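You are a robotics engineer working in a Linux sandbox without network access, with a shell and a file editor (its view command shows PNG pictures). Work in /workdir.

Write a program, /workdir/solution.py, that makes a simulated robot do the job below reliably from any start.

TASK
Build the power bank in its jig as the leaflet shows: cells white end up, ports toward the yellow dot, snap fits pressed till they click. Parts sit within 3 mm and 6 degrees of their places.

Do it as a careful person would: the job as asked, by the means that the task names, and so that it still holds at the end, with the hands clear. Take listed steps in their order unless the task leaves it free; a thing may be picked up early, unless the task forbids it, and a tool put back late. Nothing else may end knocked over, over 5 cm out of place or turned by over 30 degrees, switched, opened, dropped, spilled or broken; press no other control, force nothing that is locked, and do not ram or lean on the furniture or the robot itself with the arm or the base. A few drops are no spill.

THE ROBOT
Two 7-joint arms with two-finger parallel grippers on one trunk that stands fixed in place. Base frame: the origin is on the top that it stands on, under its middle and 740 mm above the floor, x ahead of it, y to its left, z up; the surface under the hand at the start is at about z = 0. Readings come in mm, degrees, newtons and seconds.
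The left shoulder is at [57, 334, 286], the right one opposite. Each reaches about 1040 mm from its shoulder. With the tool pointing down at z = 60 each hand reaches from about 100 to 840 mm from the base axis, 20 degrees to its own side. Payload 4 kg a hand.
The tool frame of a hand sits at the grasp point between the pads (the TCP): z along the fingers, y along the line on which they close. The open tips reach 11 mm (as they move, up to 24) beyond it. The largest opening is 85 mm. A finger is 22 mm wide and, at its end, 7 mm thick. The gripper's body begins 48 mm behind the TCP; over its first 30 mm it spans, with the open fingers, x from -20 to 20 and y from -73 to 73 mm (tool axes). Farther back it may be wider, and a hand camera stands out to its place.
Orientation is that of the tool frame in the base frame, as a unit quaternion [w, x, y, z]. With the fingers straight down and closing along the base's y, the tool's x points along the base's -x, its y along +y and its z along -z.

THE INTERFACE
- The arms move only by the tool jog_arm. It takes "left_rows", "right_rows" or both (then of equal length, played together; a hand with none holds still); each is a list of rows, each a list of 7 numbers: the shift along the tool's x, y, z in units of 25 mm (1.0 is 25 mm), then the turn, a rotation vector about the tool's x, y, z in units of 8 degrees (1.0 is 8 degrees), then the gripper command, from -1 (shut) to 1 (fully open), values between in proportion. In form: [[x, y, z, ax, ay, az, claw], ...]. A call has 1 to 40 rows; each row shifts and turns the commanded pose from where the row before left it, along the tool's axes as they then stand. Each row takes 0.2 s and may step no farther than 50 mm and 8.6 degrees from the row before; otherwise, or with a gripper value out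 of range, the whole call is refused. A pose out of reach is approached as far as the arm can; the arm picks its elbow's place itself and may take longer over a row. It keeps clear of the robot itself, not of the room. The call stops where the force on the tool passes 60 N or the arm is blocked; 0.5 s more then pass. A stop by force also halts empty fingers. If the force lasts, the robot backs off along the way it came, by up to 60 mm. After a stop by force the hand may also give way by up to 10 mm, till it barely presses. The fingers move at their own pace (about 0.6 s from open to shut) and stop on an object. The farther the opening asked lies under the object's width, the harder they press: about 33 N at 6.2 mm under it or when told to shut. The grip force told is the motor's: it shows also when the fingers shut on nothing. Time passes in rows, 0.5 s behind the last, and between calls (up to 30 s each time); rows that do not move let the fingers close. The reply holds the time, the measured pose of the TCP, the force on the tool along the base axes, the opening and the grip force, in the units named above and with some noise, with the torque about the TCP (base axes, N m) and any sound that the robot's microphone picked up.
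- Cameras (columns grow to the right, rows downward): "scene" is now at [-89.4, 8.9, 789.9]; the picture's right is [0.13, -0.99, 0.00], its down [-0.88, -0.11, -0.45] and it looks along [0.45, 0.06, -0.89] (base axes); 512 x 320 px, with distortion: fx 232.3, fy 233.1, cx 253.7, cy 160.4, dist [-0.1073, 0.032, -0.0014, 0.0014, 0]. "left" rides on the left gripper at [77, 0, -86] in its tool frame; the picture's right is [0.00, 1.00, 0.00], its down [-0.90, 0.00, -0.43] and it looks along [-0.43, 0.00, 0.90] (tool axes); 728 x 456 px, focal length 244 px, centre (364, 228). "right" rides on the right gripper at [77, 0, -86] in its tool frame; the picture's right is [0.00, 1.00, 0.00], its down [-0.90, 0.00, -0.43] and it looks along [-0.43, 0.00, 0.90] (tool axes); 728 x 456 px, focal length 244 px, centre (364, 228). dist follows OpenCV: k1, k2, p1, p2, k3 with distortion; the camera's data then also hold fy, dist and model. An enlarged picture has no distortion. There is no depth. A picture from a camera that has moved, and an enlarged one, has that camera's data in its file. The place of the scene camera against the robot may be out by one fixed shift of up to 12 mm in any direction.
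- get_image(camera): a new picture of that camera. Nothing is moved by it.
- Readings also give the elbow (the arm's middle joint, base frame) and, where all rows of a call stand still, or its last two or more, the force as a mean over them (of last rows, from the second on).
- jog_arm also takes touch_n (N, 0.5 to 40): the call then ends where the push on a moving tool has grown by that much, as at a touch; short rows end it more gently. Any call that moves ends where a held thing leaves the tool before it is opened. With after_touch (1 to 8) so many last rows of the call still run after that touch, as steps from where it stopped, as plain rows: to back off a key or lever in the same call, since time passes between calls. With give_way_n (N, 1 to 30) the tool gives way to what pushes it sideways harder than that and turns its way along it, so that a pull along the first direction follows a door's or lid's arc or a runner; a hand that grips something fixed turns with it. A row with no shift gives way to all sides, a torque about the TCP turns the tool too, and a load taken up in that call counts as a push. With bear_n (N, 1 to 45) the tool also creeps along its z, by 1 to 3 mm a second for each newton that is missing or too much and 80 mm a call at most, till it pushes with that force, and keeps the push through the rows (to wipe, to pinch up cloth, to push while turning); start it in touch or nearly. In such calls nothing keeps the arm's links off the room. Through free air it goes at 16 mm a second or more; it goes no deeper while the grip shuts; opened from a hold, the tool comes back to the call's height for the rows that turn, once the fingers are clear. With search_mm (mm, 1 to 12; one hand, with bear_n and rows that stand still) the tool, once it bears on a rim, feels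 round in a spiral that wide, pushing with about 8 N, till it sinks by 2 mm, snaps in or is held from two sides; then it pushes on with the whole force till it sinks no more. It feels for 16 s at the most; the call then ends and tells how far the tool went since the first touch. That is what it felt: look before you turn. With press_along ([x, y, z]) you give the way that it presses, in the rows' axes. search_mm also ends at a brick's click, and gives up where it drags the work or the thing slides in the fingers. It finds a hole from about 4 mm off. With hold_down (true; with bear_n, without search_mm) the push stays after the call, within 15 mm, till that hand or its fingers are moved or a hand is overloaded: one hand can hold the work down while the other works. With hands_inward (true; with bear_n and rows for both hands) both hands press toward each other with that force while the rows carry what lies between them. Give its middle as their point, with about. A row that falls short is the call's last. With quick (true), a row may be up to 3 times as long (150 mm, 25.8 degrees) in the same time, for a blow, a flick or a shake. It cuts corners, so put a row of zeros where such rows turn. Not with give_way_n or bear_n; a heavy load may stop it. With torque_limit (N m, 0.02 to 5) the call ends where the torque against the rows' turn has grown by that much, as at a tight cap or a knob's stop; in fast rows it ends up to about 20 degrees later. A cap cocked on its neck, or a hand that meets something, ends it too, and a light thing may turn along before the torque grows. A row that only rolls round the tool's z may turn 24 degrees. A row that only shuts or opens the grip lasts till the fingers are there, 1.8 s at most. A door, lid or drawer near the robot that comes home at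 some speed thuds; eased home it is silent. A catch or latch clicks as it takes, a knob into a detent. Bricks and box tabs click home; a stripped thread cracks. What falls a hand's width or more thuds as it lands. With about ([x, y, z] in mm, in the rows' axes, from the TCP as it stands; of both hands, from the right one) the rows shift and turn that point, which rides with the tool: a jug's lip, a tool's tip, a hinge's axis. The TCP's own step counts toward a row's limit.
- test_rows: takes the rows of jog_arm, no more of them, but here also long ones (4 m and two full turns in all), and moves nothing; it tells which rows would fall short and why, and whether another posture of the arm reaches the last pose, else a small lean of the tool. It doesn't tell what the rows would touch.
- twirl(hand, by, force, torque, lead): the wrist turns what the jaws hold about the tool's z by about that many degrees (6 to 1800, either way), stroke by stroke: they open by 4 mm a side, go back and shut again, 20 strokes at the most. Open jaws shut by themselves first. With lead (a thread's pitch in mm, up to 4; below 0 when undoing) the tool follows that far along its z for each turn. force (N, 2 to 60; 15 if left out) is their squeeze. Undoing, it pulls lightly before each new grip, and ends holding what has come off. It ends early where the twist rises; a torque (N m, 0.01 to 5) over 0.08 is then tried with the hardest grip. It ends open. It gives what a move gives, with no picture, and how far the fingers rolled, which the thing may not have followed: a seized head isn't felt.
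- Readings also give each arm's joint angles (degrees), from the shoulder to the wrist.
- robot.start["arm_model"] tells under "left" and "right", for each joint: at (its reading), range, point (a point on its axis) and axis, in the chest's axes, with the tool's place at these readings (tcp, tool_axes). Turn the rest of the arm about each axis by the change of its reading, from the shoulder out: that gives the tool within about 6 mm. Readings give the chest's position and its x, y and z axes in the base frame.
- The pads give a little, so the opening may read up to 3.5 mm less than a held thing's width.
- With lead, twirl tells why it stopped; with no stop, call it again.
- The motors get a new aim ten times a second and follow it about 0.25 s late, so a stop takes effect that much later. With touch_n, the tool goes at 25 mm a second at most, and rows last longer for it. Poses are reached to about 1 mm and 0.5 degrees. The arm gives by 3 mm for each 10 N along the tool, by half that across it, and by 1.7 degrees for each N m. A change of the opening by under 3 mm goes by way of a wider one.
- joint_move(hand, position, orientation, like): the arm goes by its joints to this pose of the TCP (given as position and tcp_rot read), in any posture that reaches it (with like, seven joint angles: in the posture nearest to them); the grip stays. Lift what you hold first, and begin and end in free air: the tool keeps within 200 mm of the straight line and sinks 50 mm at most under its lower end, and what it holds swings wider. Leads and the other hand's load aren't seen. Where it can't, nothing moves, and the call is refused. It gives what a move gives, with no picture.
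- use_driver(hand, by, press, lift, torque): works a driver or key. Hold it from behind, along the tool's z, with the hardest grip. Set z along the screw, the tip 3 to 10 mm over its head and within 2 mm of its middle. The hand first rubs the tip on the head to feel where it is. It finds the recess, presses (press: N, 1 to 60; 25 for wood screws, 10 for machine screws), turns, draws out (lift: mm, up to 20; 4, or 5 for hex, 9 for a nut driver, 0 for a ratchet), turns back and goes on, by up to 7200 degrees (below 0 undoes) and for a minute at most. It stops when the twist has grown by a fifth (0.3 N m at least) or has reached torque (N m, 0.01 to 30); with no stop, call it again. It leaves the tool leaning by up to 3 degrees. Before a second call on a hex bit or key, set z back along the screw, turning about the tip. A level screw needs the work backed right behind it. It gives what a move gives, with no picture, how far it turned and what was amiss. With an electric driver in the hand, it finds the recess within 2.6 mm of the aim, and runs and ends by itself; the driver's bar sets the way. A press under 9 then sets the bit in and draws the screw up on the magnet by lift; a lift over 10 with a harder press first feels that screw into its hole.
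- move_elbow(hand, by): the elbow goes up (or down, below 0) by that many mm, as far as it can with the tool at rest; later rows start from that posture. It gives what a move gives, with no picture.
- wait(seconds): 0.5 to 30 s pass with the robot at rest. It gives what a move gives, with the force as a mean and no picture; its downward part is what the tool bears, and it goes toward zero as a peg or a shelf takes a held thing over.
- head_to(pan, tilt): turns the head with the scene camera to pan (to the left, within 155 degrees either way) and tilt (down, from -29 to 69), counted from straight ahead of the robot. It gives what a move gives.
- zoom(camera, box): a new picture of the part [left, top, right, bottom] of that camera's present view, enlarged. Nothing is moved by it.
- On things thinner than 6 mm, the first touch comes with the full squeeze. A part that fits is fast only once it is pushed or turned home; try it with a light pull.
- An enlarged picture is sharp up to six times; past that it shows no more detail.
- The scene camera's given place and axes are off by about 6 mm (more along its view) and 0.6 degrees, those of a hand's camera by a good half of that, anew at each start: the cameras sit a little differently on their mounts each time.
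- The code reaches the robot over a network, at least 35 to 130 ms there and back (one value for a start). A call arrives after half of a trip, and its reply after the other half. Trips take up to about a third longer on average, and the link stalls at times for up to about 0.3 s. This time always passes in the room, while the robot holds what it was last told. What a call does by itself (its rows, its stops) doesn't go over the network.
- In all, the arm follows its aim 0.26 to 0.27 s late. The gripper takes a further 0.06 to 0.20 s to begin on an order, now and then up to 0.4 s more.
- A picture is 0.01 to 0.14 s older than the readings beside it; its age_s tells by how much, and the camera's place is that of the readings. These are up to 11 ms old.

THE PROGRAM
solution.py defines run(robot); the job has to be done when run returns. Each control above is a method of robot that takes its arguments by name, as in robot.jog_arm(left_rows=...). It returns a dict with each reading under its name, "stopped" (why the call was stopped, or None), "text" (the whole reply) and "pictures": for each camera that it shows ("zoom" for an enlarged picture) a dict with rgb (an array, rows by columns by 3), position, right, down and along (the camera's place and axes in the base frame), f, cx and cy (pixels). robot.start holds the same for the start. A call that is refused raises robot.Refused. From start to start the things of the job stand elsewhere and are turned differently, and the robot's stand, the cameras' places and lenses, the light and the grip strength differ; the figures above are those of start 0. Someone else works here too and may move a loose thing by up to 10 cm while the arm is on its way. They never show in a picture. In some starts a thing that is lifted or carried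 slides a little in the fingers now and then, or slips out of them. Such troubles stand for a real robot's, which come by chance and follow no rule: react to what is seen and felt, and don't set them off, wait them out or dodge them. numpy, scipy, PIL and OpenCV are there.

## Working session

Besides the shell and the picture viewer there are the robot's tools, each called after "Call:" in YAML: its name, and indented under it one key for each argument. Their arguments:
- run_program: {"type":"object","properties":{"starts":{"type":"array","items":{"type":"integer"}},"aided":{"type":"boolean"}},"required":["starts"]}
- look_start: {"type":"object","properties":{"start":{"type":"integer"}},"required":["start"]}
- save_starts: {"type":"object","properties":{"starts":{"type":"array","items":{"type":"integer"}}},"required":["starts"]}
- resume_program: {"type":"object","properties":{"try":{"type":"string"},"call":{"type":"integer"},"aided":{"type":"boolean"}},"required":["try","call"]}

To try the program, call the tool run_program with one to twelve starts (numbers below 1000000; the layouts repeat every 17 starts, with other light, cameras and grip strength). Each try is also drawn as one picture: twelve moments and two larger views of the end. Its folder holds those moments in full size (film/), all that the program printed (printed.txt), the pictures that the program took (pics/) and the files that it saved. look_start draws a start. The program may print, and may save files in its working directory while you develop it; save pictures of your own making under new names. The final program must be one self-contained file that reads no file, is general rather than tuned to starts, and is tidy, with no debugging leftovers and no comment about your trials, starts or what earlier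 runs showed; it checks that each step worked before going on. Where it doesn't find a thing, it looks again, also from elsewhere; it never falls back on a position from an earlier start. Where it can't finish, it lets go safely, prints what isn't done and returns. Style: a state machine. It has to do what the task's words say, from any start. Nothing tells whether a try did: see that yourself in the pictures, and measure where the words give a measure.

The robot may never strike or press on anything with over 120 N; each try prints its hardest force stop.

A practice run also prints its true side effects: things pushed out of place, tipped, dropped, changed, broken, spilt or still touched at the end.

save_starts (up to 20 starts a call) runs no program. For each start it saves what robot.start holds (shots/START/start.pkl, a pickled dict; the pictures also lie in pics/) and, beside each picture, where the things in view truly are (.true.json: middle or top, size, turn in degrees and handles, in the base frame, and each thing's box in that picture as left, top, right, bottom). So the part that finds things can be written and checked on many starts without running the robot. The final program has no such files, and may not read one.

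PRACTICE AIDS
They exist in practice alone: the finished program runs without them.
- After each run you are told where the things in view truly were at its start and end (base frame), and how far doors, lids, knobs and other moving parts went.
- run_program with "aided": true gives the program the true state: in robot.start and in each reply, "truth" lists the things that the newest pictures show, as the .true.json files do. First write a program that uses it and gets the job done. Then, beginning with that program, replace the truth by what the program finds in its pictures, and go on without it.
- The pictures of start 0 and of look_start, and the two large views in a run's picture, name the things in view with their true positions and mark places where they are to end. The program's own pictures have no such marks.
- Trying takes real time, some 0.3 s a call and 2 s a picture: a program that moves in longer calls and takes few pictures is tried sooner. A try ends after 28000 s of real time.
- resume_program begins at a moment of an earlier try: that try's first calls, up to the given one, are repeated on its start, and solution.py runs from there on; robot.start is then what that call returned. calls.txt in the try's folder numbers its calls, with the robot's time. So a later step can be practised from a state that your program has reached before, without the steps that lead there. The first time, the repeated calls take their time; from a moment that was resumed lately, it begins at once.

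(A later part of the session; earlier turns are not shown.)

```bash
cd /workdir && cat src/d_fit.py src/e_find.py
```

```text
# ------------------------------------------------------------------ fitting shapes to edges

def visible_edges(kind, T, view, cover=()):
    """The edges of a thing at pose T that a view shows; cover lists (prisms, pose) in the way."""
    eye = apply(inv(T), view.eye)
    points, directions = map(np.concatenate, zip(*[p.edges(eye) for p in kind.prisms]))
    seen = view.inside(view.project(apply(T, points)), 4)
    for solid in kind.solids:
        seen &= ~solid.hides(points, eye, -0.35)
    for prisms, place, margin in [(view.hand, view.tool, 0.7), *[(p, at, 0.3) for p, at in cover]]:
        back = inv(place)
        local, local_eye = apply(back @ T, points), apply(back, view.eye)
        for solid in prisms:
            seen &= ~solid.hides(local, local_eye, margin)
    return points[seen], directions[seen]


def edge_pixels(points, directions, T, view):
    """Pixel places of edge points, the edges' normals in the picture, and mm per pixel."""
    world = apply(T, points)
    pixels = view.project(world)
    along = view.project(apply(T, points + 0.1 * directions)) - pixels
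    along /= np.linalg.norm(along, axis=1, keepdims=True) + 1e-9
    return pixels, np.c_[-along[:, 1], along[:, 0]], view.pixel_size(world)


def find_edges(view, pixels, normals, scale, reach):
    """The way along each normal to the likeliest edge (pixels), and that edge's strength."""
    span = max(reach / np.median(scale), 1.0)
    steps = np.arange(-int(4 * span) - 3, int(4 * span) + 4) * 0.5
    line = pixels[:, None] + steps[:, None] * normals[:, None]
    aside = np.c_[normals[:, 1], -normals[:, 0]][:, None] * 1.5
    tone = view.tone(0.8)
    profile = (sample(tone, line - aside) + sample(tone, line) + sample(tone, line + aside)) / 3
    slope = np.linalg.norm(profile[:, 2:] - profile[:, :-2], axis=2)
    left, here, right = slope[:, :-2], slope[:, 1:-1], slope[:, 2:]
    steps = steps[2:-2]
    merit = np.sqrt(here) * (here >= left) * (here > right) * np.exp(-0.5 * (steps / span) ** 2)
    best = np.arange(len(pixels)), merit.argmax(1)
    curve = np.minimum(left[best] - 2 * here[best] + right[best], -1e-6)
    offset = steps[best[1]] + np.clip(0.25 * (left[best] - right[best]) / curve, -0.25, 0.25)
    return offset, here[best] * (merit[best] > 0)


def edge_weights(strength):
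    return np.clip(strength / 0.3 - 0.15, 0, 1)


@dataclass
class Fit:
    pose: np.ndarray
    support: float      # share of the expected edges that were found in their places
    count: int          # number of edge points in view


def fit_edges(kind, T, views, freedom, frame=None, cover=(), reaches=(2.0, 1.4, 1.0, 0.7, 0.5, 0.4)):
    """Refines the pose T.  freedom holds how far it may shift and turn about each axis of frame."""
    if frame is None:
        frame = pose(apply(T, kind.middle), turn("z", heading(T[:3, 0]))[:3, :3])
    freedom = np.asarray(freedom, float)
    free = np.flatnonzero(freedom)
    local, step = inv(frame) @ T, np.zeros(6)
    support, count = 0.0, 0
    for reach in reaches:
        now = frame @ twist(step) @ local
        nudged = [frame @ twist(step + 0.05 * np.eye(6)[k]) @ local for k in free]
        rows, misses, weights, slack = [], [], [], []
        for view in views:
            points, directions = visible_edges(kind, now, view, cover)
            if len(points) < 4:
                continue
            pixels, normals, scale = edge_pixels(points, directions, now, view)
            offset, strength = find_edges(view, pixels, normals, scale, reach)
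            rows.append(np.stack([((view.project(apply(N, points)) - pixels) * normals).sum(1) * scale / 0.05
                                  for N in nudged], 1))
            misses.append(offset * scale)
            weights.append(edge_weights(strength))
            slack.append(np.maximum(0.45, 0.8 * scale))
        if not rows:
            return Fit(T, 0.0, 0)
        J, miss, weight, slack = map(np.concatenate, (rows, misses, weights, slack))
        prior = 0.5 / freedom[free] ** 2
        change = np.zeros(len(free))
        for _ in range(5):
            w = weight / (1 + ((miss - J @ change) / np.maximum(0.5 * reach, 0.5 * slack)) ** 2) ** 2
            change = np.linalg.solve(J.T @ (J * w[:, None]) + np.diag(prior), J.T @ (w * miss) - prior * step[free])
        step[free] += change
        support = float(np.mean(np.minimum(2 * weight, 1) * (abs(miss - J @ change) < slack)))
        count = len(miss)
    return Fit(frame @ twist(step) @ local, support, count)


def scan_edges(kind, poses, view, blur, cover=()):
    """How well the picture's edges bear out each of many poses near the first."""
    points, directions = visible_edges(kind, poses[0], view, cover)
    if len(points) < 4:
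        return np.zeros(len(poses))
    _, normals, scale = edge_pixels(points, directions, poses[0], view)
    sigma = max(round(blur / np.median(scale), 1), 0.8)
    tone = view.tone(sigma)
    pixels = view.project(np.einsum("kij,nj->kni", poses[:, :3, :3], points) + poses[:, None, :3, 3])
    step = sample(tone, pixels + sigma * normals) - sample(tone, pixels - sigma * normals)
    return np.tanh(np.linalg.norm(step, axis=2) / 1.2).mean(1)


def calibrate(views, jig, cover=()):
    """Finds the jig's pose and each camera's error on its mount from views of the jig by hand."""
    sides = list(views)
    unknown = np.zeros(3 + 6 * len(sides))
    seen = []
    for side in sides:
        for view in views[side]:
            seen.append((sides.index(side), view, fit_jig(view, jig, cover)))
    seen = [(k, view, fit.pose) for k, view, fit in seen if fit.support > 0.4]
    marks = np.array([(x, y, PLATE_TOP) for x in (-80, 0, 80) for y in (-28, 28)], float)
    targets = [view.project(apply(T, marks)) for _, view, T in seen]

    def misses(values):
        T = jig @ flat(values[0], values[1], 0, values[2])
        out = [values[3:] * np.tile([0.01] * 3 + [0.1] * 3, len(sides))]
        for (k, view, _), target in zip(seen, targets):
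            view.remount(values[3 + 6 * k:9 + 6 * k])
            world = apply(T, marks)
            out.append(((view.project(world) - target) * view.pixel_size(world)[:, None]).ravel())
        return np.concatenate(out)

    result = least_squares(misses, unknown, loss="soft_l1", f_scale=0.3)
    values = result.x
    misses(values)
    errors = {side: values[3 + 6 * k:9 + 6 * k] for k, side in enumerate(sides)}
    used = min(sum(k == i for k, _, _ in seen) for i in range(len(sides)))
    return jig @ flat(values[0], values[1], 0, values[2]), errors, used, float(np.sqrt(np.mean(result.fun ** 2)))


def fit_jig(view, jig, cover=()):
    """The jig's pose as one view of an uncalibrated camera shows it."""
    for xy, z, yaw, blur in ((around(18, 2), [0], [0], 1.8), (around(3, 1), around(8, 4), around(2, 1), 0.8)):
        poses = spread(jig, list(product(xy, xy, z, [0], [0], yaw)), jig)
        jig = poses[scan_edges(JIG, poses, view, blur, cover).argmax()]
    return fit_edges(JIG, jig, [view], (9, 9, 9, 1, 1, 3), cover=cover)


# ------------------------------------------------------------------ finding things by outline

def resting(kind, tilt, level=0.0):
    """The pose of a thing turned by tilt that lies on a level, its middle over the origin."""
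    T = tilt @ shift(*-kind.middle)
    return shift(z=level - apply(T, kind.corners)[:, 2].min()) @ T


def reversed_pose(kind, T):
    """The thing turned half round about the vertical through its middle."""
    middle = shift(*apply(T, kind.middle))
    return middle @ turn("z", 180) @ inv(middle) @ T


class Evidence:
    """How each pixel of a view speaks for or against a kind of thing.

    A score is 1 where the whole outline has the kind's colours and nothing around it has.
    """
    UNSEEN = 0.4

    def __init__(self, kind, view, taken):
        self.kind, self.view = kind, view
        mask, ground = view.mask(*kind.colours) & ~taken, view.mask(*GROUND) & ~view.hand_mask
        holes, _ = ndimage.label(~mask)
        areas = np.bincount(holes.ravel())
        bare = np.bincount(holes.ravel(), ground.ravel()) > 0.5 * areas
        small = areas * view.pixel_size(view.on_level(view.size / 2, 0)) ** 2 < 450
        self.own = (mask | (small & (~bare | kind.long))[holes]) & ~view.hand_mask
        blurred_rim = (cv2.dilate(self.own.astype(np.uint8), np.ones((3, 3))) > 0) & ~view.mask("mat")
        merit = np.select([self.own, blurred_rim, ground, taken], [1, 0.7, -0.2 if kind.glossy else -1, self.UNSEEN])
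        self.merit = merit.astype(np.float32) - self.UNSEEN

    def _window(self, near, radius, size):
        """The part of the picture around a pixel, no finer than the kind needs."""
        kind = self.kind
        zoom = min(2.0, size / (0.55 if kind.small else 1.6))
        reach = radius + 0.65 * np.linalg.norm(kind.size) / size + 8 / zoom
        corner, side = np.floor(near - reach), int(2 * reach * zoom) + 2
        warp = np.float32(np.c_[zoom * np.eye(2), (0.5 - corner) * zoom - 0.5])
        return corner, zoom, [cv2.warpAffine(image.astype(np.float32), warp, (side, side))
                              for image in (self.merit, self.own)]

    def match(self, rest, near, radius):
        """The score and pose of the best place near a pixel for a thing that lies like rest."""
        kind, view, height = self.kind, self.view, apply(rest, self.kind.middle)[2]
        size = max(float(view.pixel_size(view.on_level(near, height))), 0.02)
        corner, zoom, (merit, own) = self._window(near, radius, size)
        rim = int(np.clip(4 * zoom / size, 3, 6))
        spill = 1.3 if kind.small else 0.8

        def place(yaw, pixel, radius):
            x, y, _ = view.on_level(pixel, height)
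            polygons = [(p - pixel) * zoom for p in view.outlines(kind.solids, flat(x, y, 0, yaw) @ rest)]
            anchor = np.ceil(-np.concatenate(polygons).min(0).clip(max=0)) + rim + 1
            shape = (np.concatenate(polygons).max(0).clip(min=0) + anchor + rim + 2).astype(int)
            low, high = ((pixel - corner + way * radius) * zoom + way + 0.5 for way in (-1, 1))
            low, high = np.clip([low, high + 1], 0, len(own)).astype(int)
            if shape.max() > 2 * len(own) or (high <= low).any():
                return -1.0, yaw, pixel
            fine = paint(np.zeros(4 * shape[::-1], np.uint8), [4 * (p + anchor + 0.5) for p in polygons])
            body = cv2.resize(fine.astype(np.float32), tuple(shape), interpolation=cv2.INTER_AREA)
            ring = cv2.dilate(body, np.ones((2 * rim + 1,) * 2)) - cv2.dilate(body, np.ones((3, 3)))
            options = dict(anchor=tuple(anchor.astype(int)), borderType=cv2.BORDER_CONSTANT)
            score = (cv2.filter2D(merit, -1, body / body.sum(), **options)
                     - cv2.filter2D(own, -1, spill * ring / ring.sum(), **options))
            _, value, _, at = cv2.minMaxLoc(score[low[1]:high[1], low[0]:high[0]])
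            return value + self.UNSEEN, yaw, (low + at + 0.5) / zoom + corner

        round_on_top = not kind.symmetry and abs(rest[2, 2]) > 0.9
        step = 20 if kind.small else 7.5
        yaws = [0] if round_on_top else np.arange(0, 360 if kind is STOPPER else 180, step)
        _, yaw, pixel = max((place(yaw, near, radius) for yaw in yaws), key=itemgetter(0))
        yaws = [0] if round_on_top else yaw + step * np.linspace(-0.8, 0.8, 9)
        score, yaw, pixel = max((place(yaw, pixel, 8 / size) for yaw in yaws), key=itemgetter(0))
        x, y, _ = view.on_level(pixel, height)
        return score, flat(x, y, 0, yaw) @ rest

    def rate(self, thing):
        """The score of a thing just where it is."""
        body = self.view.covered(thing.kind.solids, thing.pose)
        ring = self.view.covered(thing.kind.solids, thing.pose, 2 + 2 / self.view.scale_at(thing.middle)) & ~body
        return self.UNSEEN + self.merit[body].mean() - self.own[ring].mean() if body.any() and ring.any() else 0.0


def best_thing(kinds, view, taken, near, radius, level):
    """The likeliest thing of these kinds near a pixel.  Upright is tried first."""
    evidence, found = {kind: Evidence(kind, view, taken) for kind in kinds}, []
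    for tumbled in (False, True):
        for kind in kinds:
            for tilt in kind.tumbled if tumbled else (UPRIGHT,):
                score, T = evidence[kind].match(resting(kind, tilt, level), near, radius)
                for T in (T, reversed_pose(kind, T))[:1 + bool(kind.spots)]:
                    found.append(Thing(kind, T, score * (0.6 + 0.4 * spot_share(kind, T, view)) - 0.08 * tumbled))
        best = max(found, key=attrgetter("score"))
        if best.score > 0.68:
            break
    return best


def spot_share(kind, T, view):
    """The share of a thing's telltale spots that have their colours; a half if none can be seen."""
    if not kind.spots:
        return 1.0
    if apply(inv(T), view.eye)[2] < kind.size[2] + 10:
        return 0.5
    patch = np.array([(0, 0, 0), (1, 1, 0), (1, -1, 0), (-1, 1, 0), (-1, -1, 0)])
    seen, right = np.sum([view.shows(apply(T, spot[:3] + patch), spot[3]) for spot in kind.spots], (0, 2))
    return right / seen if seen else 0.5


def patches(mask, view, height, areas, allowed=None):
    """The patches of a mask within a range of areas, largest first, each with its middle and radius."""
    _, index, stats, _ = cv2.connectedComponentsWithStats(mask.astype(np.uint8))
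    found = []
    for k in 1 + np.argsort(-stats[1:, 4])[:200]:
        left, top, width, tall, area = stats[k]
        middle = np.array([left + width / 2, top + tall / 2])
        place = view.on_level(middle, height)
        if areas[0] < area * view.pixel_size(place) ** 2 < areas[1] and (allowed is None or allowed(place)):
            found.append((index == k, middle, max(width, tall) / 2))
    return found


def claim(thing, view):
    """The pixels that a thing accounts for.  Other things may lie on the jig and the fixtures."""
    kind, scale = thing.kind, view.scale_at(thing.middle)
    if view.pixel_size(thing.corners).max() <= 0:
        return np.zeros_like(view.hand_mask)
    inside = view.covered(kind.solids, thing.pose, min(2 / scale + 1, 30))
    if kind is LEAFLET:
        margin = view.covered(kind.solids, thing.pose, min(10 / scale, 40))
        return view.covered(kind.solids, thing.pose) | margin & view.mask(*PALE, "black")
    if kind is JIG:
        return inside & view.mask("slate") | view.covered(kind.prisms[1:], thing.pose, min(5 / scale, 40))
    if kind in FIXTURES:
        return inside & (cv2.dilate(view.mask(*kind.colours).astype(np.uint8), np.ones((5, 5))) > 0)
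    return inside


def claims(things, view):
    return np.logical_or.reduce([view.hand_mask] + [claim(thing, view) for thing in things])


def find_things(view, known, allowed, groups=SEARCH_ORDER, level=0.0):
    """The things that a view shows at allowed places besides the known ones, taken to lie on that level."""
    taken, found = claims(known, view), []
    thin = np.ones((int(np.clip(2.5 / view.scale_at(view.on_level(view.size / 2, level)), 2, 12)),) * 2, np.uint8)
    for kinds in groups:
        kind = kinds[0]
        short, medium, long = np.sort(kind.size)
        areas = (0.15 * long * short, (9 if long > 40 else 3.5) * long * medium)
        height = level + kind.middle[2]
        seeds = cv2.morphologyEx((view.mask(*kind.colours) & ~taken).astype(np.uint8), cv2.MORPH_OPEN, thin)
        queue = patches(seeds, view, height, areas, allowed)[:12]
        while queue:
            patch, middle, radius = queue.pop(0)
            if (patch & ~taken).sum() < 0.3 * patch.sum():
                continue
            thing = best_thing(kinds, view, taken, middle, radius, level)
            pixels = claim(thing, view)
            if thing.score > 0.5 and (pixels & patch & ~taken).sum() > 0.15 * patch.sum():
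                found.append(thing)
                taken |= pixels
                if kind in (CELL, REFLECTOR):
                    queue += patches(patch & ~taken, view, height, areas, allowed)
    return found


def bare_share(thing, view):
    """The share of a thing's outline where the view shows the bare ground; None if it is not in view."""
    if view.shows(thing.surface[::3], ())[0].mean() < 0.35:
        return None
    inside = view.covered(thing.kind.solids, thing.pose) & ~view.hand_mask
    return (inside & view.mask(*GROUND)).sum() / max(inside.sum(), 1)


def find_jig(view):
    """The jig's rough pose in a view as a thing, or None."""
    evidence = Evidence(JIG, view, ~view.mask(*JIG.colours, *GROUND, "black") | view.hand_mask)
    x, y, z, colours = JIG.spots[0]
    near_dot = [(x + dx, y + dy, z) for dx, dy in product(around(6, 2), repeat=2)]
    found = []
    for _, middle, radius in patches(view.mask("slate") & ~view.hand_mask, view, 10, (1500, 20000),
                                     lambda place: np.linalg.norm(place) < 900)[:5]:
        score, T = evidence.match(UPRIGHT, middle, 1.5 * radius)
        for T in (T, reversed_pose(JIG, T)):
            if score > 0.7 and view.shows(apply(T, near_dot), colours)[1].mean() > 0.1:
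                found.append(Thing(JIG, T, score))
    return max(found, key=attrgetter("score"), default=None)


def find_leaflet(views, jig):
    """The leaflet that stands behind the jig, by the pale margin along its foot and sides."""
    easel = LEAFLET.solids[0]
    along, heights = np.linspace(-0.47, 0.47, 16) * easel.width, np.linspace(10, 110, 8)

    def border(inset):
        foot = [(easel.lean * inset, y, inset) if inset > 0 else (inset, y, 0) for y in along]
        return np.array(foot + [(easel.lean * z, side * (easel.width / 2 - inset), z)
                                for z in heights for side in (1, -1)])

    best, score = shift(*jig[:2, 3] + (180, 0)), 0.0
    for steps in ((around(100, 5), around(150, 10), around(8, 2)), (around(6, 2), around(10, 2), around(2, 0.5))):
        poses = spread(best, [(x, y, 0, 0, 0, yaw) for x, y, yaw in product(*steps)], best)
        seen, right = 20.0, 0.0
        for points, colours in ((border(5), PALE), (border(-6), GROUND)):
            world = np.einsum("kij,nj->kni", poses[:, :3, :3], points) + poses[:, None, :3, 3]
            for view in views:
                counts = np.sum(view.shows(world, colours), 2)
                seen, right = seen + counts[0], right + counts[1]
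        best, score = poses[(right / seen).argmax()], (right / seen).max()
    return Thing(LEAFLET, best, score)


# ------------------------------------------------------------------ measuring from close by

def measure(thing, views, others):
    """The thing with its pose as views from two places show it."""
    kind, view = thing.kind, views[-1]
    near = [other for other in others if other.kind not in (LEAFLET, PILLAR) and thing.distance_to(other) < 80]
    cover = [(other.kind.solids, other.pose) for other in near if other.top > thing.top + 3 or kind is CELL]
    propped = any(thing.distance_to(other) < 3 for other in near)
    evidence = Evidence(kind, view, claims([other for other in near if other.score > 0.7], view))

    def fitted(guess):
        fit = fit_resting(kind, guess, views, cover, propped)
        found = Thing(kind, fit.pose, examined=True)
        spots = max(spot_share(kind, fit.pose, view) for view in views)
        found.score = (fit.support + evidence.rate(found)) / 2 * (0.5 + 0.5 * spots)
        return found

    found = [fitted(thing.pose)]
    for tilt in (UPRIGHT, *kind.tumbled):
        _, T = evidence.match(resting(kind, tilt, thing.level), view.project(thing.middle),
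                              10 / view.scale_at(thing.middle))
        two_ways = kind.symmetry == 360 or not kind.long and abs(T[2, 2]) < 0.9
        found += [fitted(T) for T in (T, reversed_pose(kind, T))[:1 + two_ways]]
        best = max(found, key=lambda thing: thing.score + 0.05 * thing.upright)
        if best.upright and best.score > (0.8 if kind is STOPPER else 0.65):
            break
    return best


def fit_resting(kind, T, views, cover, propped):
    """Fits a thing that lies on the mat or, if another is near enough to prop it, higher up or aslant."""
    def heights(T):
        return apply(T, kind.corners)[:, 2]

    spin = 4 if kind.symmetry or abs(T[2, 2]) < 0.9 else 0
    frame = flat(*apply(T, kind.middle), heading(T[:3, 0]))
    sight = apply(inv(frame), views[-1].eye)
    rises = [rise for rise in around(24, 1.5) if heights(T).min() + rise > -3]
    steps = [(*(sight * rise / sight[2] + (along, 0, 0)), 0, pitch, 0) for rise, along, pitch
             in product(rises, around(4 * kind.long, 2), around(12 * kind.long, 2))]
    poses = spread(T, steps, frame)
    merit = sum(scan_edges(kind, poses, view, 0.7, cover) for view in views)
    aloft = fit_edges(kind, poses[merit.argmax()], views, (3, 3, 3, 4 * kind.long, 4 * kind.long, spin), cover=cover)

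    up = np.round(T[2, :3]) if abs(T[2, :3]).max() > 0.9 else T[2, :3]
    tilt = Rotation.align_vectors([0, 0, 1], T[:3, :3] @ up)[0].as_rotvec(degrees=True)
    level = spread(T, [(0, 0, 0, *tilt)], shift(*frame[:3, 3]))[0]
    level = spread(level, [(*sight * -heights(level).min() / sight[2], 0, 0, 0)], frame)[0]
    on_mat = fit_edges(kind, level, views, (3, 3, 0, 0, 0, spin), cover=cover)
    raised = heights(aloft.pose).mean() - heights(on_mat.pose).mean() > 1.5
    return aloft if raised and aloft.support > on_mat.support + (0 if propped else 0.25) else on_mat


def bite(kind, held):
    """How far a held thing can slide before it leaves the fingers."""
    return float(np.clip(finger_reach(kind.grip[2]) - apply(held, kind.corners)[:, 2].min(), 0, 38))


def measure_held(kind, held, view):
    """The fit of a thing between the fingers, in which it may have slid or swung; its pose is the tool's frame.

    A small thing shows too little of its distance to tell a slide from a shift across, so it is given one or the other.
    """
    pads, start = view.tool @ shift(z=16), view.tool @ held
    big, spin = not kind.small, 0.5 if kind.symmetry else 0
    best = fit_edges(kind, start, [view], (1.5, 0.5, 1.5 * big, 0, 2 * big, spin), pads)
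    merit = best.support + 0.06 - 0.06 * kind.small * max(gap(start, best.pose)[0] - 1.2, 0)
    slides = sorted(np.arange(-30 if big else -8, bite(kind, held)), key=abs)
    for across, swings in ((around(2 * big, 1), [0]), (around(12 * big, 1.5), around(15, 2.5))):
        poses = spread(start, [(x, 0, z, 0, swing, 0) for x, z, swing in product(across, slides, swings)], pads)
        for k in np.argsort(-scan_edges(kind, poses, view, 0.6))[:6:3]:
            slid = fit_edges(kind, poses[k], [view], (1.5 * big, 0.5, 1.5, 0, 2, spin), pads)
            moved = inv(pads) @ slid.pose @ inv(start) @ pads
            value = slid.support - 0.012 * abs(rotvec(moved)[1]) - 0.008 * abs(moved[0, 3])
            if value > merit:
                best, merit = slid, value
    return Fit(inv(view.tool) @ best.pose, best.support, best.count)
```

```bash
cd /workdir && cat src/f_bench.py src/g_arm.py
```

```text
# ------------------------------------------------------------------ what is known of the bench

def distance_to_boxes(points, boxes):
    """How near points come to boxes, given as rows of x0, x1, y0, y1, z0, z1; 18 mm at most."""
    low, high, points = boxes[:, ::2].T, boxes[:, 1::2].T, points.T
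    for axis in (2, 0, 1):
        points = points[:, (points[axis] > low[axis].min() - 18) & (points[axis] < high[axis].max() + 18)]
    squares = sum(np.maximum(abs(p - (a + b)[:, None] / 2) - (b - a)[:, None] / 2, 0) ** 2
                  for p, a, b in zip(points, low, high))
    return float(np.sqrt(squares.min(initial=18.0 ** 2)))


def box_corners(boxes):
    return np.array([corner for box in boxes for corner in product(box[:2], box[2:4], box[4:])])


def bounding_box(points):
    return np.c_[points.min(0), points.max(0)].reshape(1, 6)


class Bench:
    """The jig, the parts built into it, the loose things around it and the walls."""
    GRID, RANGE = 10.0, 570.0

    def __init__(self, jig, views):
        self.jig = jig
        self.plate = jig.pose @ shift(z=PLATE_TOP)
        self.fixed = [jig, find_leaflet(views, jig.pose), *[Thing(PILLAR, shift(x, y)) for x, y in PILLARS]]
        self.finished = Thing(POWER_BANK, self.plate)
        self.built, self.loose = [], []
        self._map_floor(views)
        for view in views:
            self.update(view)

    def _map_floor(self, views):
        """Finds how far the mat goes.  Its edge counts as a wall, except on the robot's side."""
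        self.origin = np.array([-100.0, self.plate[1, 3] - 900])
        places = np.moveaxis(np.mgrid[:110, :180], 0, -1) * self.GRID + self.origin
        points = np.dstack([places, np.zeros(places.shape[:2])])
        floor = np.zeros(places.shape[:2], bool)
        for view in views:
            pixels = view.project(points)
            u, v = np.moveaxis(np.clip(pixels, 0, view.size - 1).astype(int), -1, 0)
            floor |= view.inside(pixels) & (view.mask(*GROUND) | claims(self.fixed[:2], view))[v, u]
        floor = ndimage.binary_opening(floor, np.ones((3, 3)))
        floor = ndimage.binary_closing(floor, np.ones((3, 3)), iterations=4)
        regions, _ = ndimage.label(ndimage.binary_fill_holes(floor))
        floor = regions == regions[self._cell(self.plate[:3, 3])]
        self.inner_floor = ndimage.binary_erosion(floor, iterations=2)
        edge = places[ndimage.binary_dilation(floor) & ~floor & (places[..., 0] > 150)]
        self.walls = np.array([(x, y, z) for x, y in edge for z in range(0, 500, 25)]).reshape(-1, 3)

    def _cell(self, place):
        return tuple(np.clip(np.round((place[:2] - self.origin) / self.GRID), 0, (109, 179)).astype(int))

    def holds(self, place):
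        """Whether a part of the kit may be at a place."""
        near = np.linalg.norm(place[:2] - self.plate[:2, 3]) < self.RANGE
        return near and place[0] > 0 and self.inner_floor[self._cell(place)]

    def update(self, view, groups=SEARCH_ORDER, level=0.0):
        """Forgets what a view shows to be gone and adds what is new in it."""
        for thing in list(self.loose):
            bare = bare_share(thing, view) or 0.0
            if bare > 0.8:
                self.loose.remove(thing)
            elif bare > 0.35:
                thing.score = min(thing.score, 0.7)
        sure = [thing for thing in self.loose if thing.score > 0.72]
        for new in find_things(view, self.fixed + self.built + sure, self.holds, groups, level):
            group = next(kinds for kinds in SEARCH_ORDER if new.kind in kinds)
            twins = [thing for thing in self.loose if thing.kind in group and thing.overlaps(new)]
            shadow = new.kind in DULL_PARTS and level < PLATE_TOP and self._over_jig(new)
            if not shadow and all(new.score > thing.score for thing in twins):
                self.loose = [thing for thing in self.loose if thing not in twins] + [new]
        for kind in LEAFLET_STEPS + FIXTURES:
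            surplus = [thing for thing in self.parts(kind)[len(self.open_places(kind)):] if thing.score < 0.7]
            self.loose = [thing for thing in self.loose if thing not in surplus]

    def _over_jig(self, thing):
        return np.all(abs(apply(inv(self.plate), thing.middle)[:2]) < JIG.size[:2] / 2 + 2)

    def parts(self, kind):
        """The loose things of a kind, the surest first."""
        return sorted((thing for thing in self.loose if thing.kind is kind), key=attrgetter("score"), reverse=True)

    def others(self, thing=None):
        return [other for other in self.fixed + self.built + self.loose if other is not thing]

    def open_places(self, kind):
        """The places along the jig that still lack a part of a kind."""
        return kind.places[sum(thing.kind is kind for thing in self.built):]

    def seats(self, kind, held):
        """The poses that a part may have in the next place.  A round one is turned so that the fingers close across."""
        yaws = range(0, 360, kind.symmetry) if kind.symmetry else np.array([0, 180]) - tool_yaw(inv(held))
        return [self.plate @ flat(place, 0, kind.seat, yaw) for place in self.open_places(kind)[:1] for yaw in yaws]

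    def loose_parts(self, T, boxes, but=None):
        """The loose parts that reach into boxes at pose T."""
        return [thing for thing in self.loose if thing.kind in LEAFLET_STEPS and thing is not but
                and distance_to_boxes(apply(inv(T), thing.surface), boxes) < 1.5]

    def in_the_way(self, kind, place):
        """The loose parts that would keep a part, or the hand with it, from its place."""
        x, tips, width = kind.grip
        tool = self.plate @ tool_down(place + x, 0, kind.seat + tips + finger_reach(width), 0)
        return (self.loose_parts(self.plate, np.array([[-70, 70, -18, 18, -12, 130]]))
                + self.loose_parts(tool, hand_boxes(width + 10)[:11]))

    def lying_on(self, thing):
        """The loose parts that would be thrown off if a thing were lifted."""
        inside = bounding_box(thing.kind.corners) + (4, -4, 4, -4, 0, 10)
        return [other for other in self.loose_parts(thing.pose, inside, thing)
                if other.middle[2] > thing.middle[2] - 1 and other.kind.long]

    def obstacles(self, but=None, things=None):
        """Points on the walls and on all things, or on these, but one."""
        return np.concatenate([self.walls] + [thing.surface for thing in things or self.others() if thing is not but])


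# ------------------------------------------------------------------ the arms

class Trouble(Exception):
    """A step did not go as planned."""


class Arm:
    """One arm.  aim is the pose it has been told to hold, now the pose it reads."""

    INNER_REACH, OUTER_REACH, WRIST_LENGTH = 262.0, 722.0, 309.0
    TWIST_RANGE = (12.0, 325.0)
    ELBOW_INWARD, ELBOW_OUTWARD = 160.0, 110.0

    def __init__(self, robot, side, readings, sounds):
        self.robot, self.side, self.readings, self.sounds = robot, side, readings, sounds
        self.sign = 1 if side == "left" else -1
        self.shoulder = np.array(readings["chest position"]) + (57, 334 * self.sign, 0)
        self.aim = self.now
        self.opening = min(85.0, self.width)
        self.mount_error = np.zeros(6)
        self.mat_hue = None

    def reading(self, name):
        return np.array(self.readings[f"{self.side}_{name}"], float)

    @property
    def now(self):
        w, x, y, z = self.reading("tcp_rot")
        return pose(self.reading("position"), Rotation.from_quat([x, y, z, w]).as_matrix())

    @property
    def width(self):
        return float(self.reading("gripper_width"))

    def call(self, control, **arguments):
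        try:
            reply = getattr(self.robot, control)(**arguments)
        except self.robot.Refused as refusal:
            raise Trouble(f"{control} was refused: {refusal}") from None
        if "left_position" in reply:
            self.readings.update(reply)
        self.sounds += re.findall("snap|pop", str(reply.get("heard")))
        return reply

    # Where the arm can go

    def twist_of(self, T):
        """How far the wrist is wound up at a pose, from one end of its last joint."""
        yaw = self.sign * (tool_yaw(T) - heading(T[:2, 3] - self.shoulder[:2]))
        return (yaw + 10) % 360 - 10

    def present_twist(self):
        guess = 165 - self.reading("joint angles")[6]
        return guess + wrap(self.twist_of(self.aim) - guess)

    def stretch(self, T):
        return np.linalg.norm(apply(T, [0, 0, -self.WRIST_LENGTH]) - self.shoulder)

    def reaches(self, T):
        return (self.INNER_REACH <= self.stretch(T) <= self.OUTER_REACH
                and self.TWIST_RANGE[0] <= self.twist_of(T) <= self.TWIST_RANGE[1])

    def strain(self, T):
        return 0.1 * (abs(self.stretch(T) - 490) + abs(self.twist_of(T) - 160))

    def course(self, start, goal, bulge=0.0):
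        """Poses from start to goal on a line that bulges toward the robot, turning as the wrist allows."""
        ends = (start, goal)
        twists = (self.present_twist(), self.twist_of(goal))
        leans = [inv(tool_down(*T[:3, 3], tool_yaw(T))) @ T for T in ends]
        count = int(max((gap(start, goal)[0] + 2 * bulge) / 30, abs(twists[1] - twists[0]) / 7, gap(*leans)[1] / 7)) + 1
        poses = []
        for t in np.arange(1, count) / count:
            p = start[:3, 3] + t * (goal[:3, 3] - start[:3, 3])
            p[0] -= bulge * np.sin(np.pi * t) ** 0.7
            out = p[:2] - self.shoulder[:2]
            least = min(self.INNER_REACH + 20, *(np.linalg.norm(T[:2, 3] - self.shoulder[:2]) for T in ends))
            p[:2] = self.shoulder[:2] + out * max(1, least / np.linalg.norm(out))
            yaw = heading(out) + self.sign * (twists[0] + t * (twists[1] - twists[0]))
            poses.append(tool_down(*p, yaw) @ blend(*leans, t))
        return poses + [goal]

    def rows(self, poses, stride=45.0, swing=8.3):
        rows, last = [], self.aim
        for goal in poses:
            distance, angle = gap(last, goal)
            count = int(max(distance / stride, angle / swing)) + 1
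            for T in [blend(last, goal, (k + 1) / count) for k in range(count)]:
                step = inv(last) @ T
                rows.append([*(step[:3, 3] / 25).tolist(), *(rotvec(step) / 8).tolist(), self.claw])
                last = T
        return rows

    def can_follow(self, poses):
        """Asks the robot whether it reaches all of these poses in turn."""
        kept = poses[:-1][::len(poses) // 30 + 1] + poses[-1:]
        rows = self.rows(kept, stride=400, swing=60)
        return "every row is in reach" in self.call("test_rows", **{f"{self.side}_rows": rows[:40]})["text"]

    # Moving

    @property
    def claw(self):
        return float(np.clip(self.opening / 42.5 - 1, -1, 1))

    def jog(self, rows, **options):
        return self.call("jog_arm", **{f"{self.side}_rows": rows}, **options)

    def follow(self, poses, stride=45.0):
        """Goes through poses in free air."""
        rows = self.rows(poses, stride)
        for k in range(0, len(rows), 40):
            stopped = self.jog(rows[k:k + 40])["stopped"]
            if stopped:
                self.lose_aim()
                raise Trouble(stopped)
        self.aim = poses[-1]
        distance, angle = gap(self.aim, self.now)
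        if distance > 10 or angle > 3.5:
            self.lose_aim()
            raise Trouble(f"the {self.side} arm fell short by {distance:.0f} mm and {angle:.0f} degrees")

    def lose_aim(self):
        self.aim = self.now

    def settle(self, T, tolerance=0.9):
        """Goes straight to a pose close by.  If the tool ends off it, it is told the pose outright."""
        if max(gap(self.aim, T)) > 0.05:
            self.follow([T], 25)
        distance, angle = gap(T, self.now)
        if distance > tolerance or angle > 0.6 * tolerance:
            self.aim_at(T)

    def aim_at(self, T):
        """Tells the arm a pose close by outright, where rows tell only steps from the pose told before."""
        x, y, z, w = Rotation.from_matrix(T[:3, :3]).as_quat()
        stopped = self.call("joint_move", hand=self.side, position=T[:3, 3].tolist(), orientation=[w, x, y, z],
                            like=self.reading("joint angles").tolist())["stopped"]
        if stopped:
            self.lose_aim()
            raise Trouble(stopped)
        self.aim = T

    def raise_elbow(self):
        """Brings the elbow back over the line from shoulder to wrist if it has swung out, toward the room."""
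        out = apply(self.now, [0, 0, -self.WRIST_LENGTH]) - self.shoulder
        aside = np.cross(out, self.reading("elbow") - self.shoulder)[2] / np.linalg.norm(out[:2])
        if not -self.ELBOW_INWARD < aside * self.sign < self.ELBOW_OUTWARD:
            self.call("move_elbow", hand=self.side, by=300)

    def rise(self, height, stride=12.0):
        self.follow([shift(z=height) @ self.aim], stride)

    def feel(self, goal, force, stride=4.0):
        """Goes straight toward goal till the push has grown by force.  Tells whether it has."""
        start = self.aim
        stopped = self.jog(self.rows([goal], max(stride, gap(start, goal)[0] / 38)), touch_n=force)["stopped"]
        if not stopped:
            self.aim = goal
        elif "as much as was asked" in stopped:
            way = goal[:3, 3] - start[:3, 3]
            self.aim = blend(start, goal, (self.now[:3, 3] - start[:3, 3]) @ way / (way @ way))
        else:
            self.lose_aim()
            raise Trouble(stopped)
        return bool(stopped)

    def bear(self, force, seconds=1.4, lift=0.0, **options):
        """Pushes along the tool, giving way sideways unless told otherwise, and eases off.  Tells the height reached."""
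        self.jog([[0] * 6 + [self.claw]] * min(int(seconds / 0.2), 40), bear_n=force, **options or {"give_way_n": 1})
        reached = self.now
        self.aim_at(shift(z=lift) @ reached)
        return reached[2, 3]

    def set_fingers(self, opening):
        self.opening = opening
        self.jog([[0] * 6 + [self.claw]] * 2)

    def rest(self, seconds=0.5):
        self.call("wait", seconds=seconds)

    # Looking

    def look(self, points=None, margin=10.0, box=None):
        """An enlarged picture that holds these points with a margin, or else that box."""
        self.rest()
        if box is None:
            local = apply(inv(self.now @ CAMERA_MOUNT @ twist(self.mount_error)), points)
            depth = np.maximum(local[:, 2:], 30)
            pixels = local[:, :2] / depth * CAMERA_F + np.divide(CAMERA_SIZE, 2)
            pad = margin / depth * CAMERA_F
            low, high = (pixels - pad).min(0), (pixels + pad).max(0)
            half = np.clip(max((high - low) / CAMERA_SIZE), 1 / 6, 1) * np.divide(CAMERA_SIZE, 2)
            middle = np.clip((low + high) / 2, half, CAMERA_SIZE - half)
            box = [*(middle - half), *(middle + half)]
        picture = self.call("zoom", camera=self.side, box=[float(v) for v in box])["pictures"]["zoom"]
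        return self.view_of(picture)

    def view_of(self, picture):
        return View(picture, self.reading("position"), self.width, self.mount_error, self.mat_hue)
```

```bash
cd /workdir && cat src/h_plan.py
```

```text
# ------------------------------------------------------------------ planning grasps and ways

TRAVEL_HEIGHT = 104.0      # the hand and its load travel above the tallest loose part
TURNING_LEAN = 50.0        # the lean at which a fallen part is taken, to be stood up by a quarter turn


@dataclass(eq=False)
class Grasp:
    thing: Thing
    tool: np.ndarray           # where the tool is when the fingers shut
    width: float
    stance: np.ndarray         # how the thing is to lie if it is put down again
    cost: float
    plain: bool = False        # whether it holds the thing as it must be held to be built in
    arm: Arm = None
    opening: float = 0.0
    detours: int = 0           # how often the thing must be put down before it can be built in

    @property
    def hover(self):
        """The pose from which the thing is examined and the fingers go in."""
        tips = apply(self.tool, [0, 0, finger_reach(self.width)])
        return self.tool @ shift(z=-40 - max(self.thing.top - tips[2], 5))


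def leaning_tool(base, lean, width):
    """The tool leaning over base's x axis, the lowest corner of its tips (upright: their middle) at the origin."""
    return base @ turn("y", 180 + lean) @ shift(11 * np.sign(lean), 0, -finger_reach(width))


def grasp_frames(thing):
    """Frames for the finger tips, with y the line of closing, and the thing's width along it."""
    kind = thing.kind
    yaws = (0, 180) if kind.long else np.arange(0, 360, 90 if kind.symmetry else 22.5)
    if thing.upright:
        frames = [thing.pose @ flat(kind.grip[0], 0, kind.grip[1], yaw) for yaw in yaws]
    else:
        lying = abs(thing.pose[2, 2]) < 0.7 and not kind.long
        start = heading(thing.pose[:3, 2 if lying else 0])
        tips = max(thing.level + 0.7, thing.top - 24)
        frames = [flat(*thing.middle[:2], tips, start + yaw) for yaw in ((0, 180) if lying else yaws)]
    return [(frame, kind.grip[2] if kind.long and thing.upright else np.ptp(apply(inv(frame), thing.corners)[:, 1]))
            for frame in frames]


def turning_grasp(thing, frame, width):
    """The grasp by which a thing can be put down with the frame's x axis pointing up."""
    corners = apply(inv(frame), thing.corners)
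    touched = corners[abs(corners[:, 1]) > width / 2 - 0.3]
    sin, cos = np.sin(np.radians(TURNING_LEAN)), np.cos(np.radians(TURNING_LEAN))
    shallow, deep = ((touched[:, 0] + (touched[:, 2] * cos - depth) / sin).max() for depth in (4.5, 14))
    clear_of_mat = corners[:, 0].min() + 22 * cos + 0.7
    tool = leaning_tool(frame @ shift(max(min(shallow, clear_of_mat), deep)), TURNING_LEAN, width)
    return Grasp(thing, tool, width, pose(axes=(turn("y", -90) @ inv(frame) @ thing.pose)[:3, :3]), 0.0)


def possible_grasps(thing):
    """All ways to hold a thing, whichever arm does it and whatever stands around it."""
    kind = thing.kind
    stance = UPRIGHT if thing.upright else pose(axes=thing.pose[:3, :3])
    offsets = (0,) if kind is BOARD else (0, -30, 30, -48, 48) if kind.long else (0, -7, 7)
    for frame, width in grasp_frames(thing):
        if width > 70:
            continue
        plain = thing.upright and abs(width - kind.grip[2]) < 1
        low = frame @ shift(z=1.5 - kind.grip[1]) if thing.upright and kind.small else frame
        for offset in offsets:
            effort = 30 * abs(offset) / (max(offsets) or 1)
            yield Grasp(thing, leaning_tool(frame @ shift(offset), 0, width), width, stance, effort, plain)
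            for lean in (15, -15, 30, -30, 45):
                corner = offset + 4 * np.sign(lean)
                bite = thing.top - low[2, 3] - corner * np.tan(np.radians(lean))
                if kind.long or corner * lean > 0 and bite > 3.4:
                    yield Grasp(thing, leaning_tool(low @ shift(corner), lean, width), width, stance,
                                effort + 20 + abs(lean))
        if not thing.upright and not kind.long and frame[:3, 0] @ thing.pose[:3, 2] > -0.5:
            yield turning_grasp(thing, frame, width)


def room_for(tool, boxes, obstacles):
    """How far boxes that ride with the tool stay from the obstacles."""
    return distance_to_boxes(apply(inv(tool), obstacles), boxes)


def off_the_mat(tool, opening):
    """Whether the hand behind the fingers stays well over the mat."""
    return apply(tool, box_corners(hand_boxes(opening)[10:]))[:, 2].min() > 10


def nearby(points, place, reach):
    return points[np.linalg.norm(points[:, :2] - place[:2], axis=1) < reach]


def quarter_turns(T):
    """By how many quarter turns a pose is off upright."""
    return round(np.degrees(np.arccos(np.clip(T[2, 2], -1, 1))) / 90)


class Planner:
    def __init__(self, bench, arms):
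        self.bench, self.arms = bench, arms

    def seat_for(self, arm, kind, held, width):
        """The pose in its place that this arm best gives a held part, or None."""
        built = np.concatenate([thing.surface for thing in [self.bench.jig] + self.bench.built])
        found = []
        for seat in self.bench.seats(kind, held):
            tool = seat @ inv(held)
            if (arm.reaches(tool) and arm.reaches(shift(z=kind.entry + 20) @ tool)
                    and room_for(shift(z=2.5) @ tool, hand_boxes(width), built) > 1.5):
                found.append((arm.strain(tool), seat))
        return min(found, key=itemgetter(0), default=(0, None))[1]

    def grasps(self, things, favour=lambda grasp: 0.0, others=None):
        """Yields the grasps of these things that are in reach and clear of the others, the best first."""
        queue, order = [], count()
        for thing in things:
            for grasp, arm in product(possible_grasps(thing), self.arms):
                if arm.reaches(grasp.tool) and arm.reaches(shift(z=TRAVEL_HEIGHT) @ grasp.tool):
                    grasp = replace(grasp, arm=arm, detours=0 if grasp.plain else 1 + quarter_turns(grasp.stance))
                    grasp.cost += arm.strain(grasp.tool) + 60 * (1 - thing.score) + 200 * grasp.detours - favour(grasp)
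                    heappush(queue, (grasp.cost, next(order), grasp))
        obstacles = {thing: nearby(self.bench.obstacles(thing, others), thing.middle, 420) for thing in things}
        while queue:
            _, _, grasp = heappop(queue)
            if grasp.opening:
                yield grasp
            elif self._check(grasp, obstacles[grasp.thing]):
                heappush(queue, (grasp.cost, next(order), grasp))

    def _check(self, grasp, obstacles):
        """Whether a grasp is clear.  Sets its opening, and adds to its cost if it is tight or a detour."""
        thing, rooms = grasp.thing, []
        for opening in (grasp.width + 12, grasp.width + 6):
            tip = finger_reach(opening)
            boxes = np.r_[hand_boxes(opening), [(-11, 11, -opening / 2, opening / 2, -48, tip)]]
            room = min(room_for(T, boxes, obstacles) for T in (grasp.tool, grasp.hover))
            rooms.append((min(room, 7) - 2.5 * (opening < grasp.width + 10), room, opening))
        merit, room, grasp.opening = max(rooms)
        grasp.cost += 12 * (7 - merit) + 150 * (room < 1)
        if grasp.plain and self.seat_for(grasp.arm, thing.kind, inv(grasp.tool) @ thing.pose, grasp.width) is None:
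            grasp.detours, grasp.cost = 1, grasp.cost + 200
        return ((room >= 1 or not thing.examined) and off_the_mat(grasp.tool, grasp.opening)
                and room_for(grasp.tool, hand_boxes(grasp.opening), thing.surface) > 2)

    def hemmed_in(self):
        """The parts near the jig that could not be taken straight to their places once the stack is tall."""
        bench = self.bench
        for thing in bench.loose:
            if thing.kind in LATE_PARTS and thing.distance_to(bench.finished) < 80:
                now, later = (next(self.grasps([thing], others=bench.others() + extra), None)
                              for extra in ([], [bench.finished]))
                if now and (later is None or later.detours and later.cost > now.cost + 5):
                    yield thing

    def crowding(self, thing):
        """The loose parts that stand in the way of what would else be the best grasp of a thing."""
        fixed = [other for other in self.bench.others() if other in self.bench.built or other.kind not in LEAFLET_STEPS]
        grasp = next(self.grasps([thing], others=fixed), None)
        return self.bench.loose_parts(grasp.tool, hand_boxes(grasp.opening), thing) if grasp else []

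    def resting_places(self, grasp, held):
        """Yields poses on the free mat for a held thing from which it takes fewer detours, the handiest first."""
        arm, kind = grasp.arm, grasp.thing.kind
        obstacles, rest = self.bench.obstacles(), resting(kind, grasp.stance)
        radius = np.linalg.norm(apply(rest, kind.corners)[:, :2], axis=1).max()
        spots = np.array([spot for spot in np.mgrid[190:640:25, -700:700:25].reshape(2, -1).T if self.bench.holds(spot)])
        free = np.minimum(cKDTree(obstacles[obstacles[:, 2] < 130, :2]).query(spots)[0],
                          cKDTree(self.bench.finished.surface[:, :2]).query(spots)[0] - 65) - radius
        options = []
        for spot, room in zip(spots[free > 18], free[free > 18]):
            away = np.linalg.norm(spot - grasp.thing.middle[:2])
            for yaw in range(0, 360, 30) if away > 40 else ():
                T = flat(*spot, 0, yaw) @ rest
                tool = T @ inv(held)
                if arm.reaches(tool) and arm.reaches(shift(z=TRAVEL_HEIGHT + 20) @ tool):
                    options.append((arm.strain(tool) + arm.strain(tool_down(*spot, 0, 90 * arm.sign))
                                    + 0.1 * away - 0.6 * min(room, 50), T, tool))
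        clear = (T for _, T, tool in sorted(options, key=itemgetter(0))
                 if room_for(tool, hand_boxes(grasp.width + 12), obstacles) > 12)
        for T in islice(clear, 60):
            best = next(self.grasps([Thing(kind, T, examined=True)]), None)
            if best and best.detours < max(grasp.detours, 1):
                yield T

    def route(self, arm, goal, load=None, then=()):
        """Poses up, across and down to goal that keep the hand and its load clear, or None."""
        boxes = hand_boxes(max(arm.opening, arm.width))
        boxes = boxes if load is None else np.r_[boxes, bounding_box(load)]
        corners, obstacles = box_corners(boxes), self.bench.obstacles()

        def ends(height):
            return [shift(z=max(height - apply(T, corners)[:, 2].min(), 0)) @ T for T in (arm.aim, goal)]

        margin = min(14, *(room_for(T, boxes, obstacles) - 3 for T in ends(200)))
        clear = (poses for start, end in map(ends, TRAVEL_HEIGHT + 22 * np.arange(9)) for bulge in (0, 60, 130)
                 for poses in [[start] + arm.course(start, end, bulge)]
                 if all(room_for(T, boxes, obstacles) > max(margin, 3) for T in poses))
        return next((poses + [goal] for poses in islice(clear, 3) if arm.can_follow([*poses, goal, *then])), None)
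```

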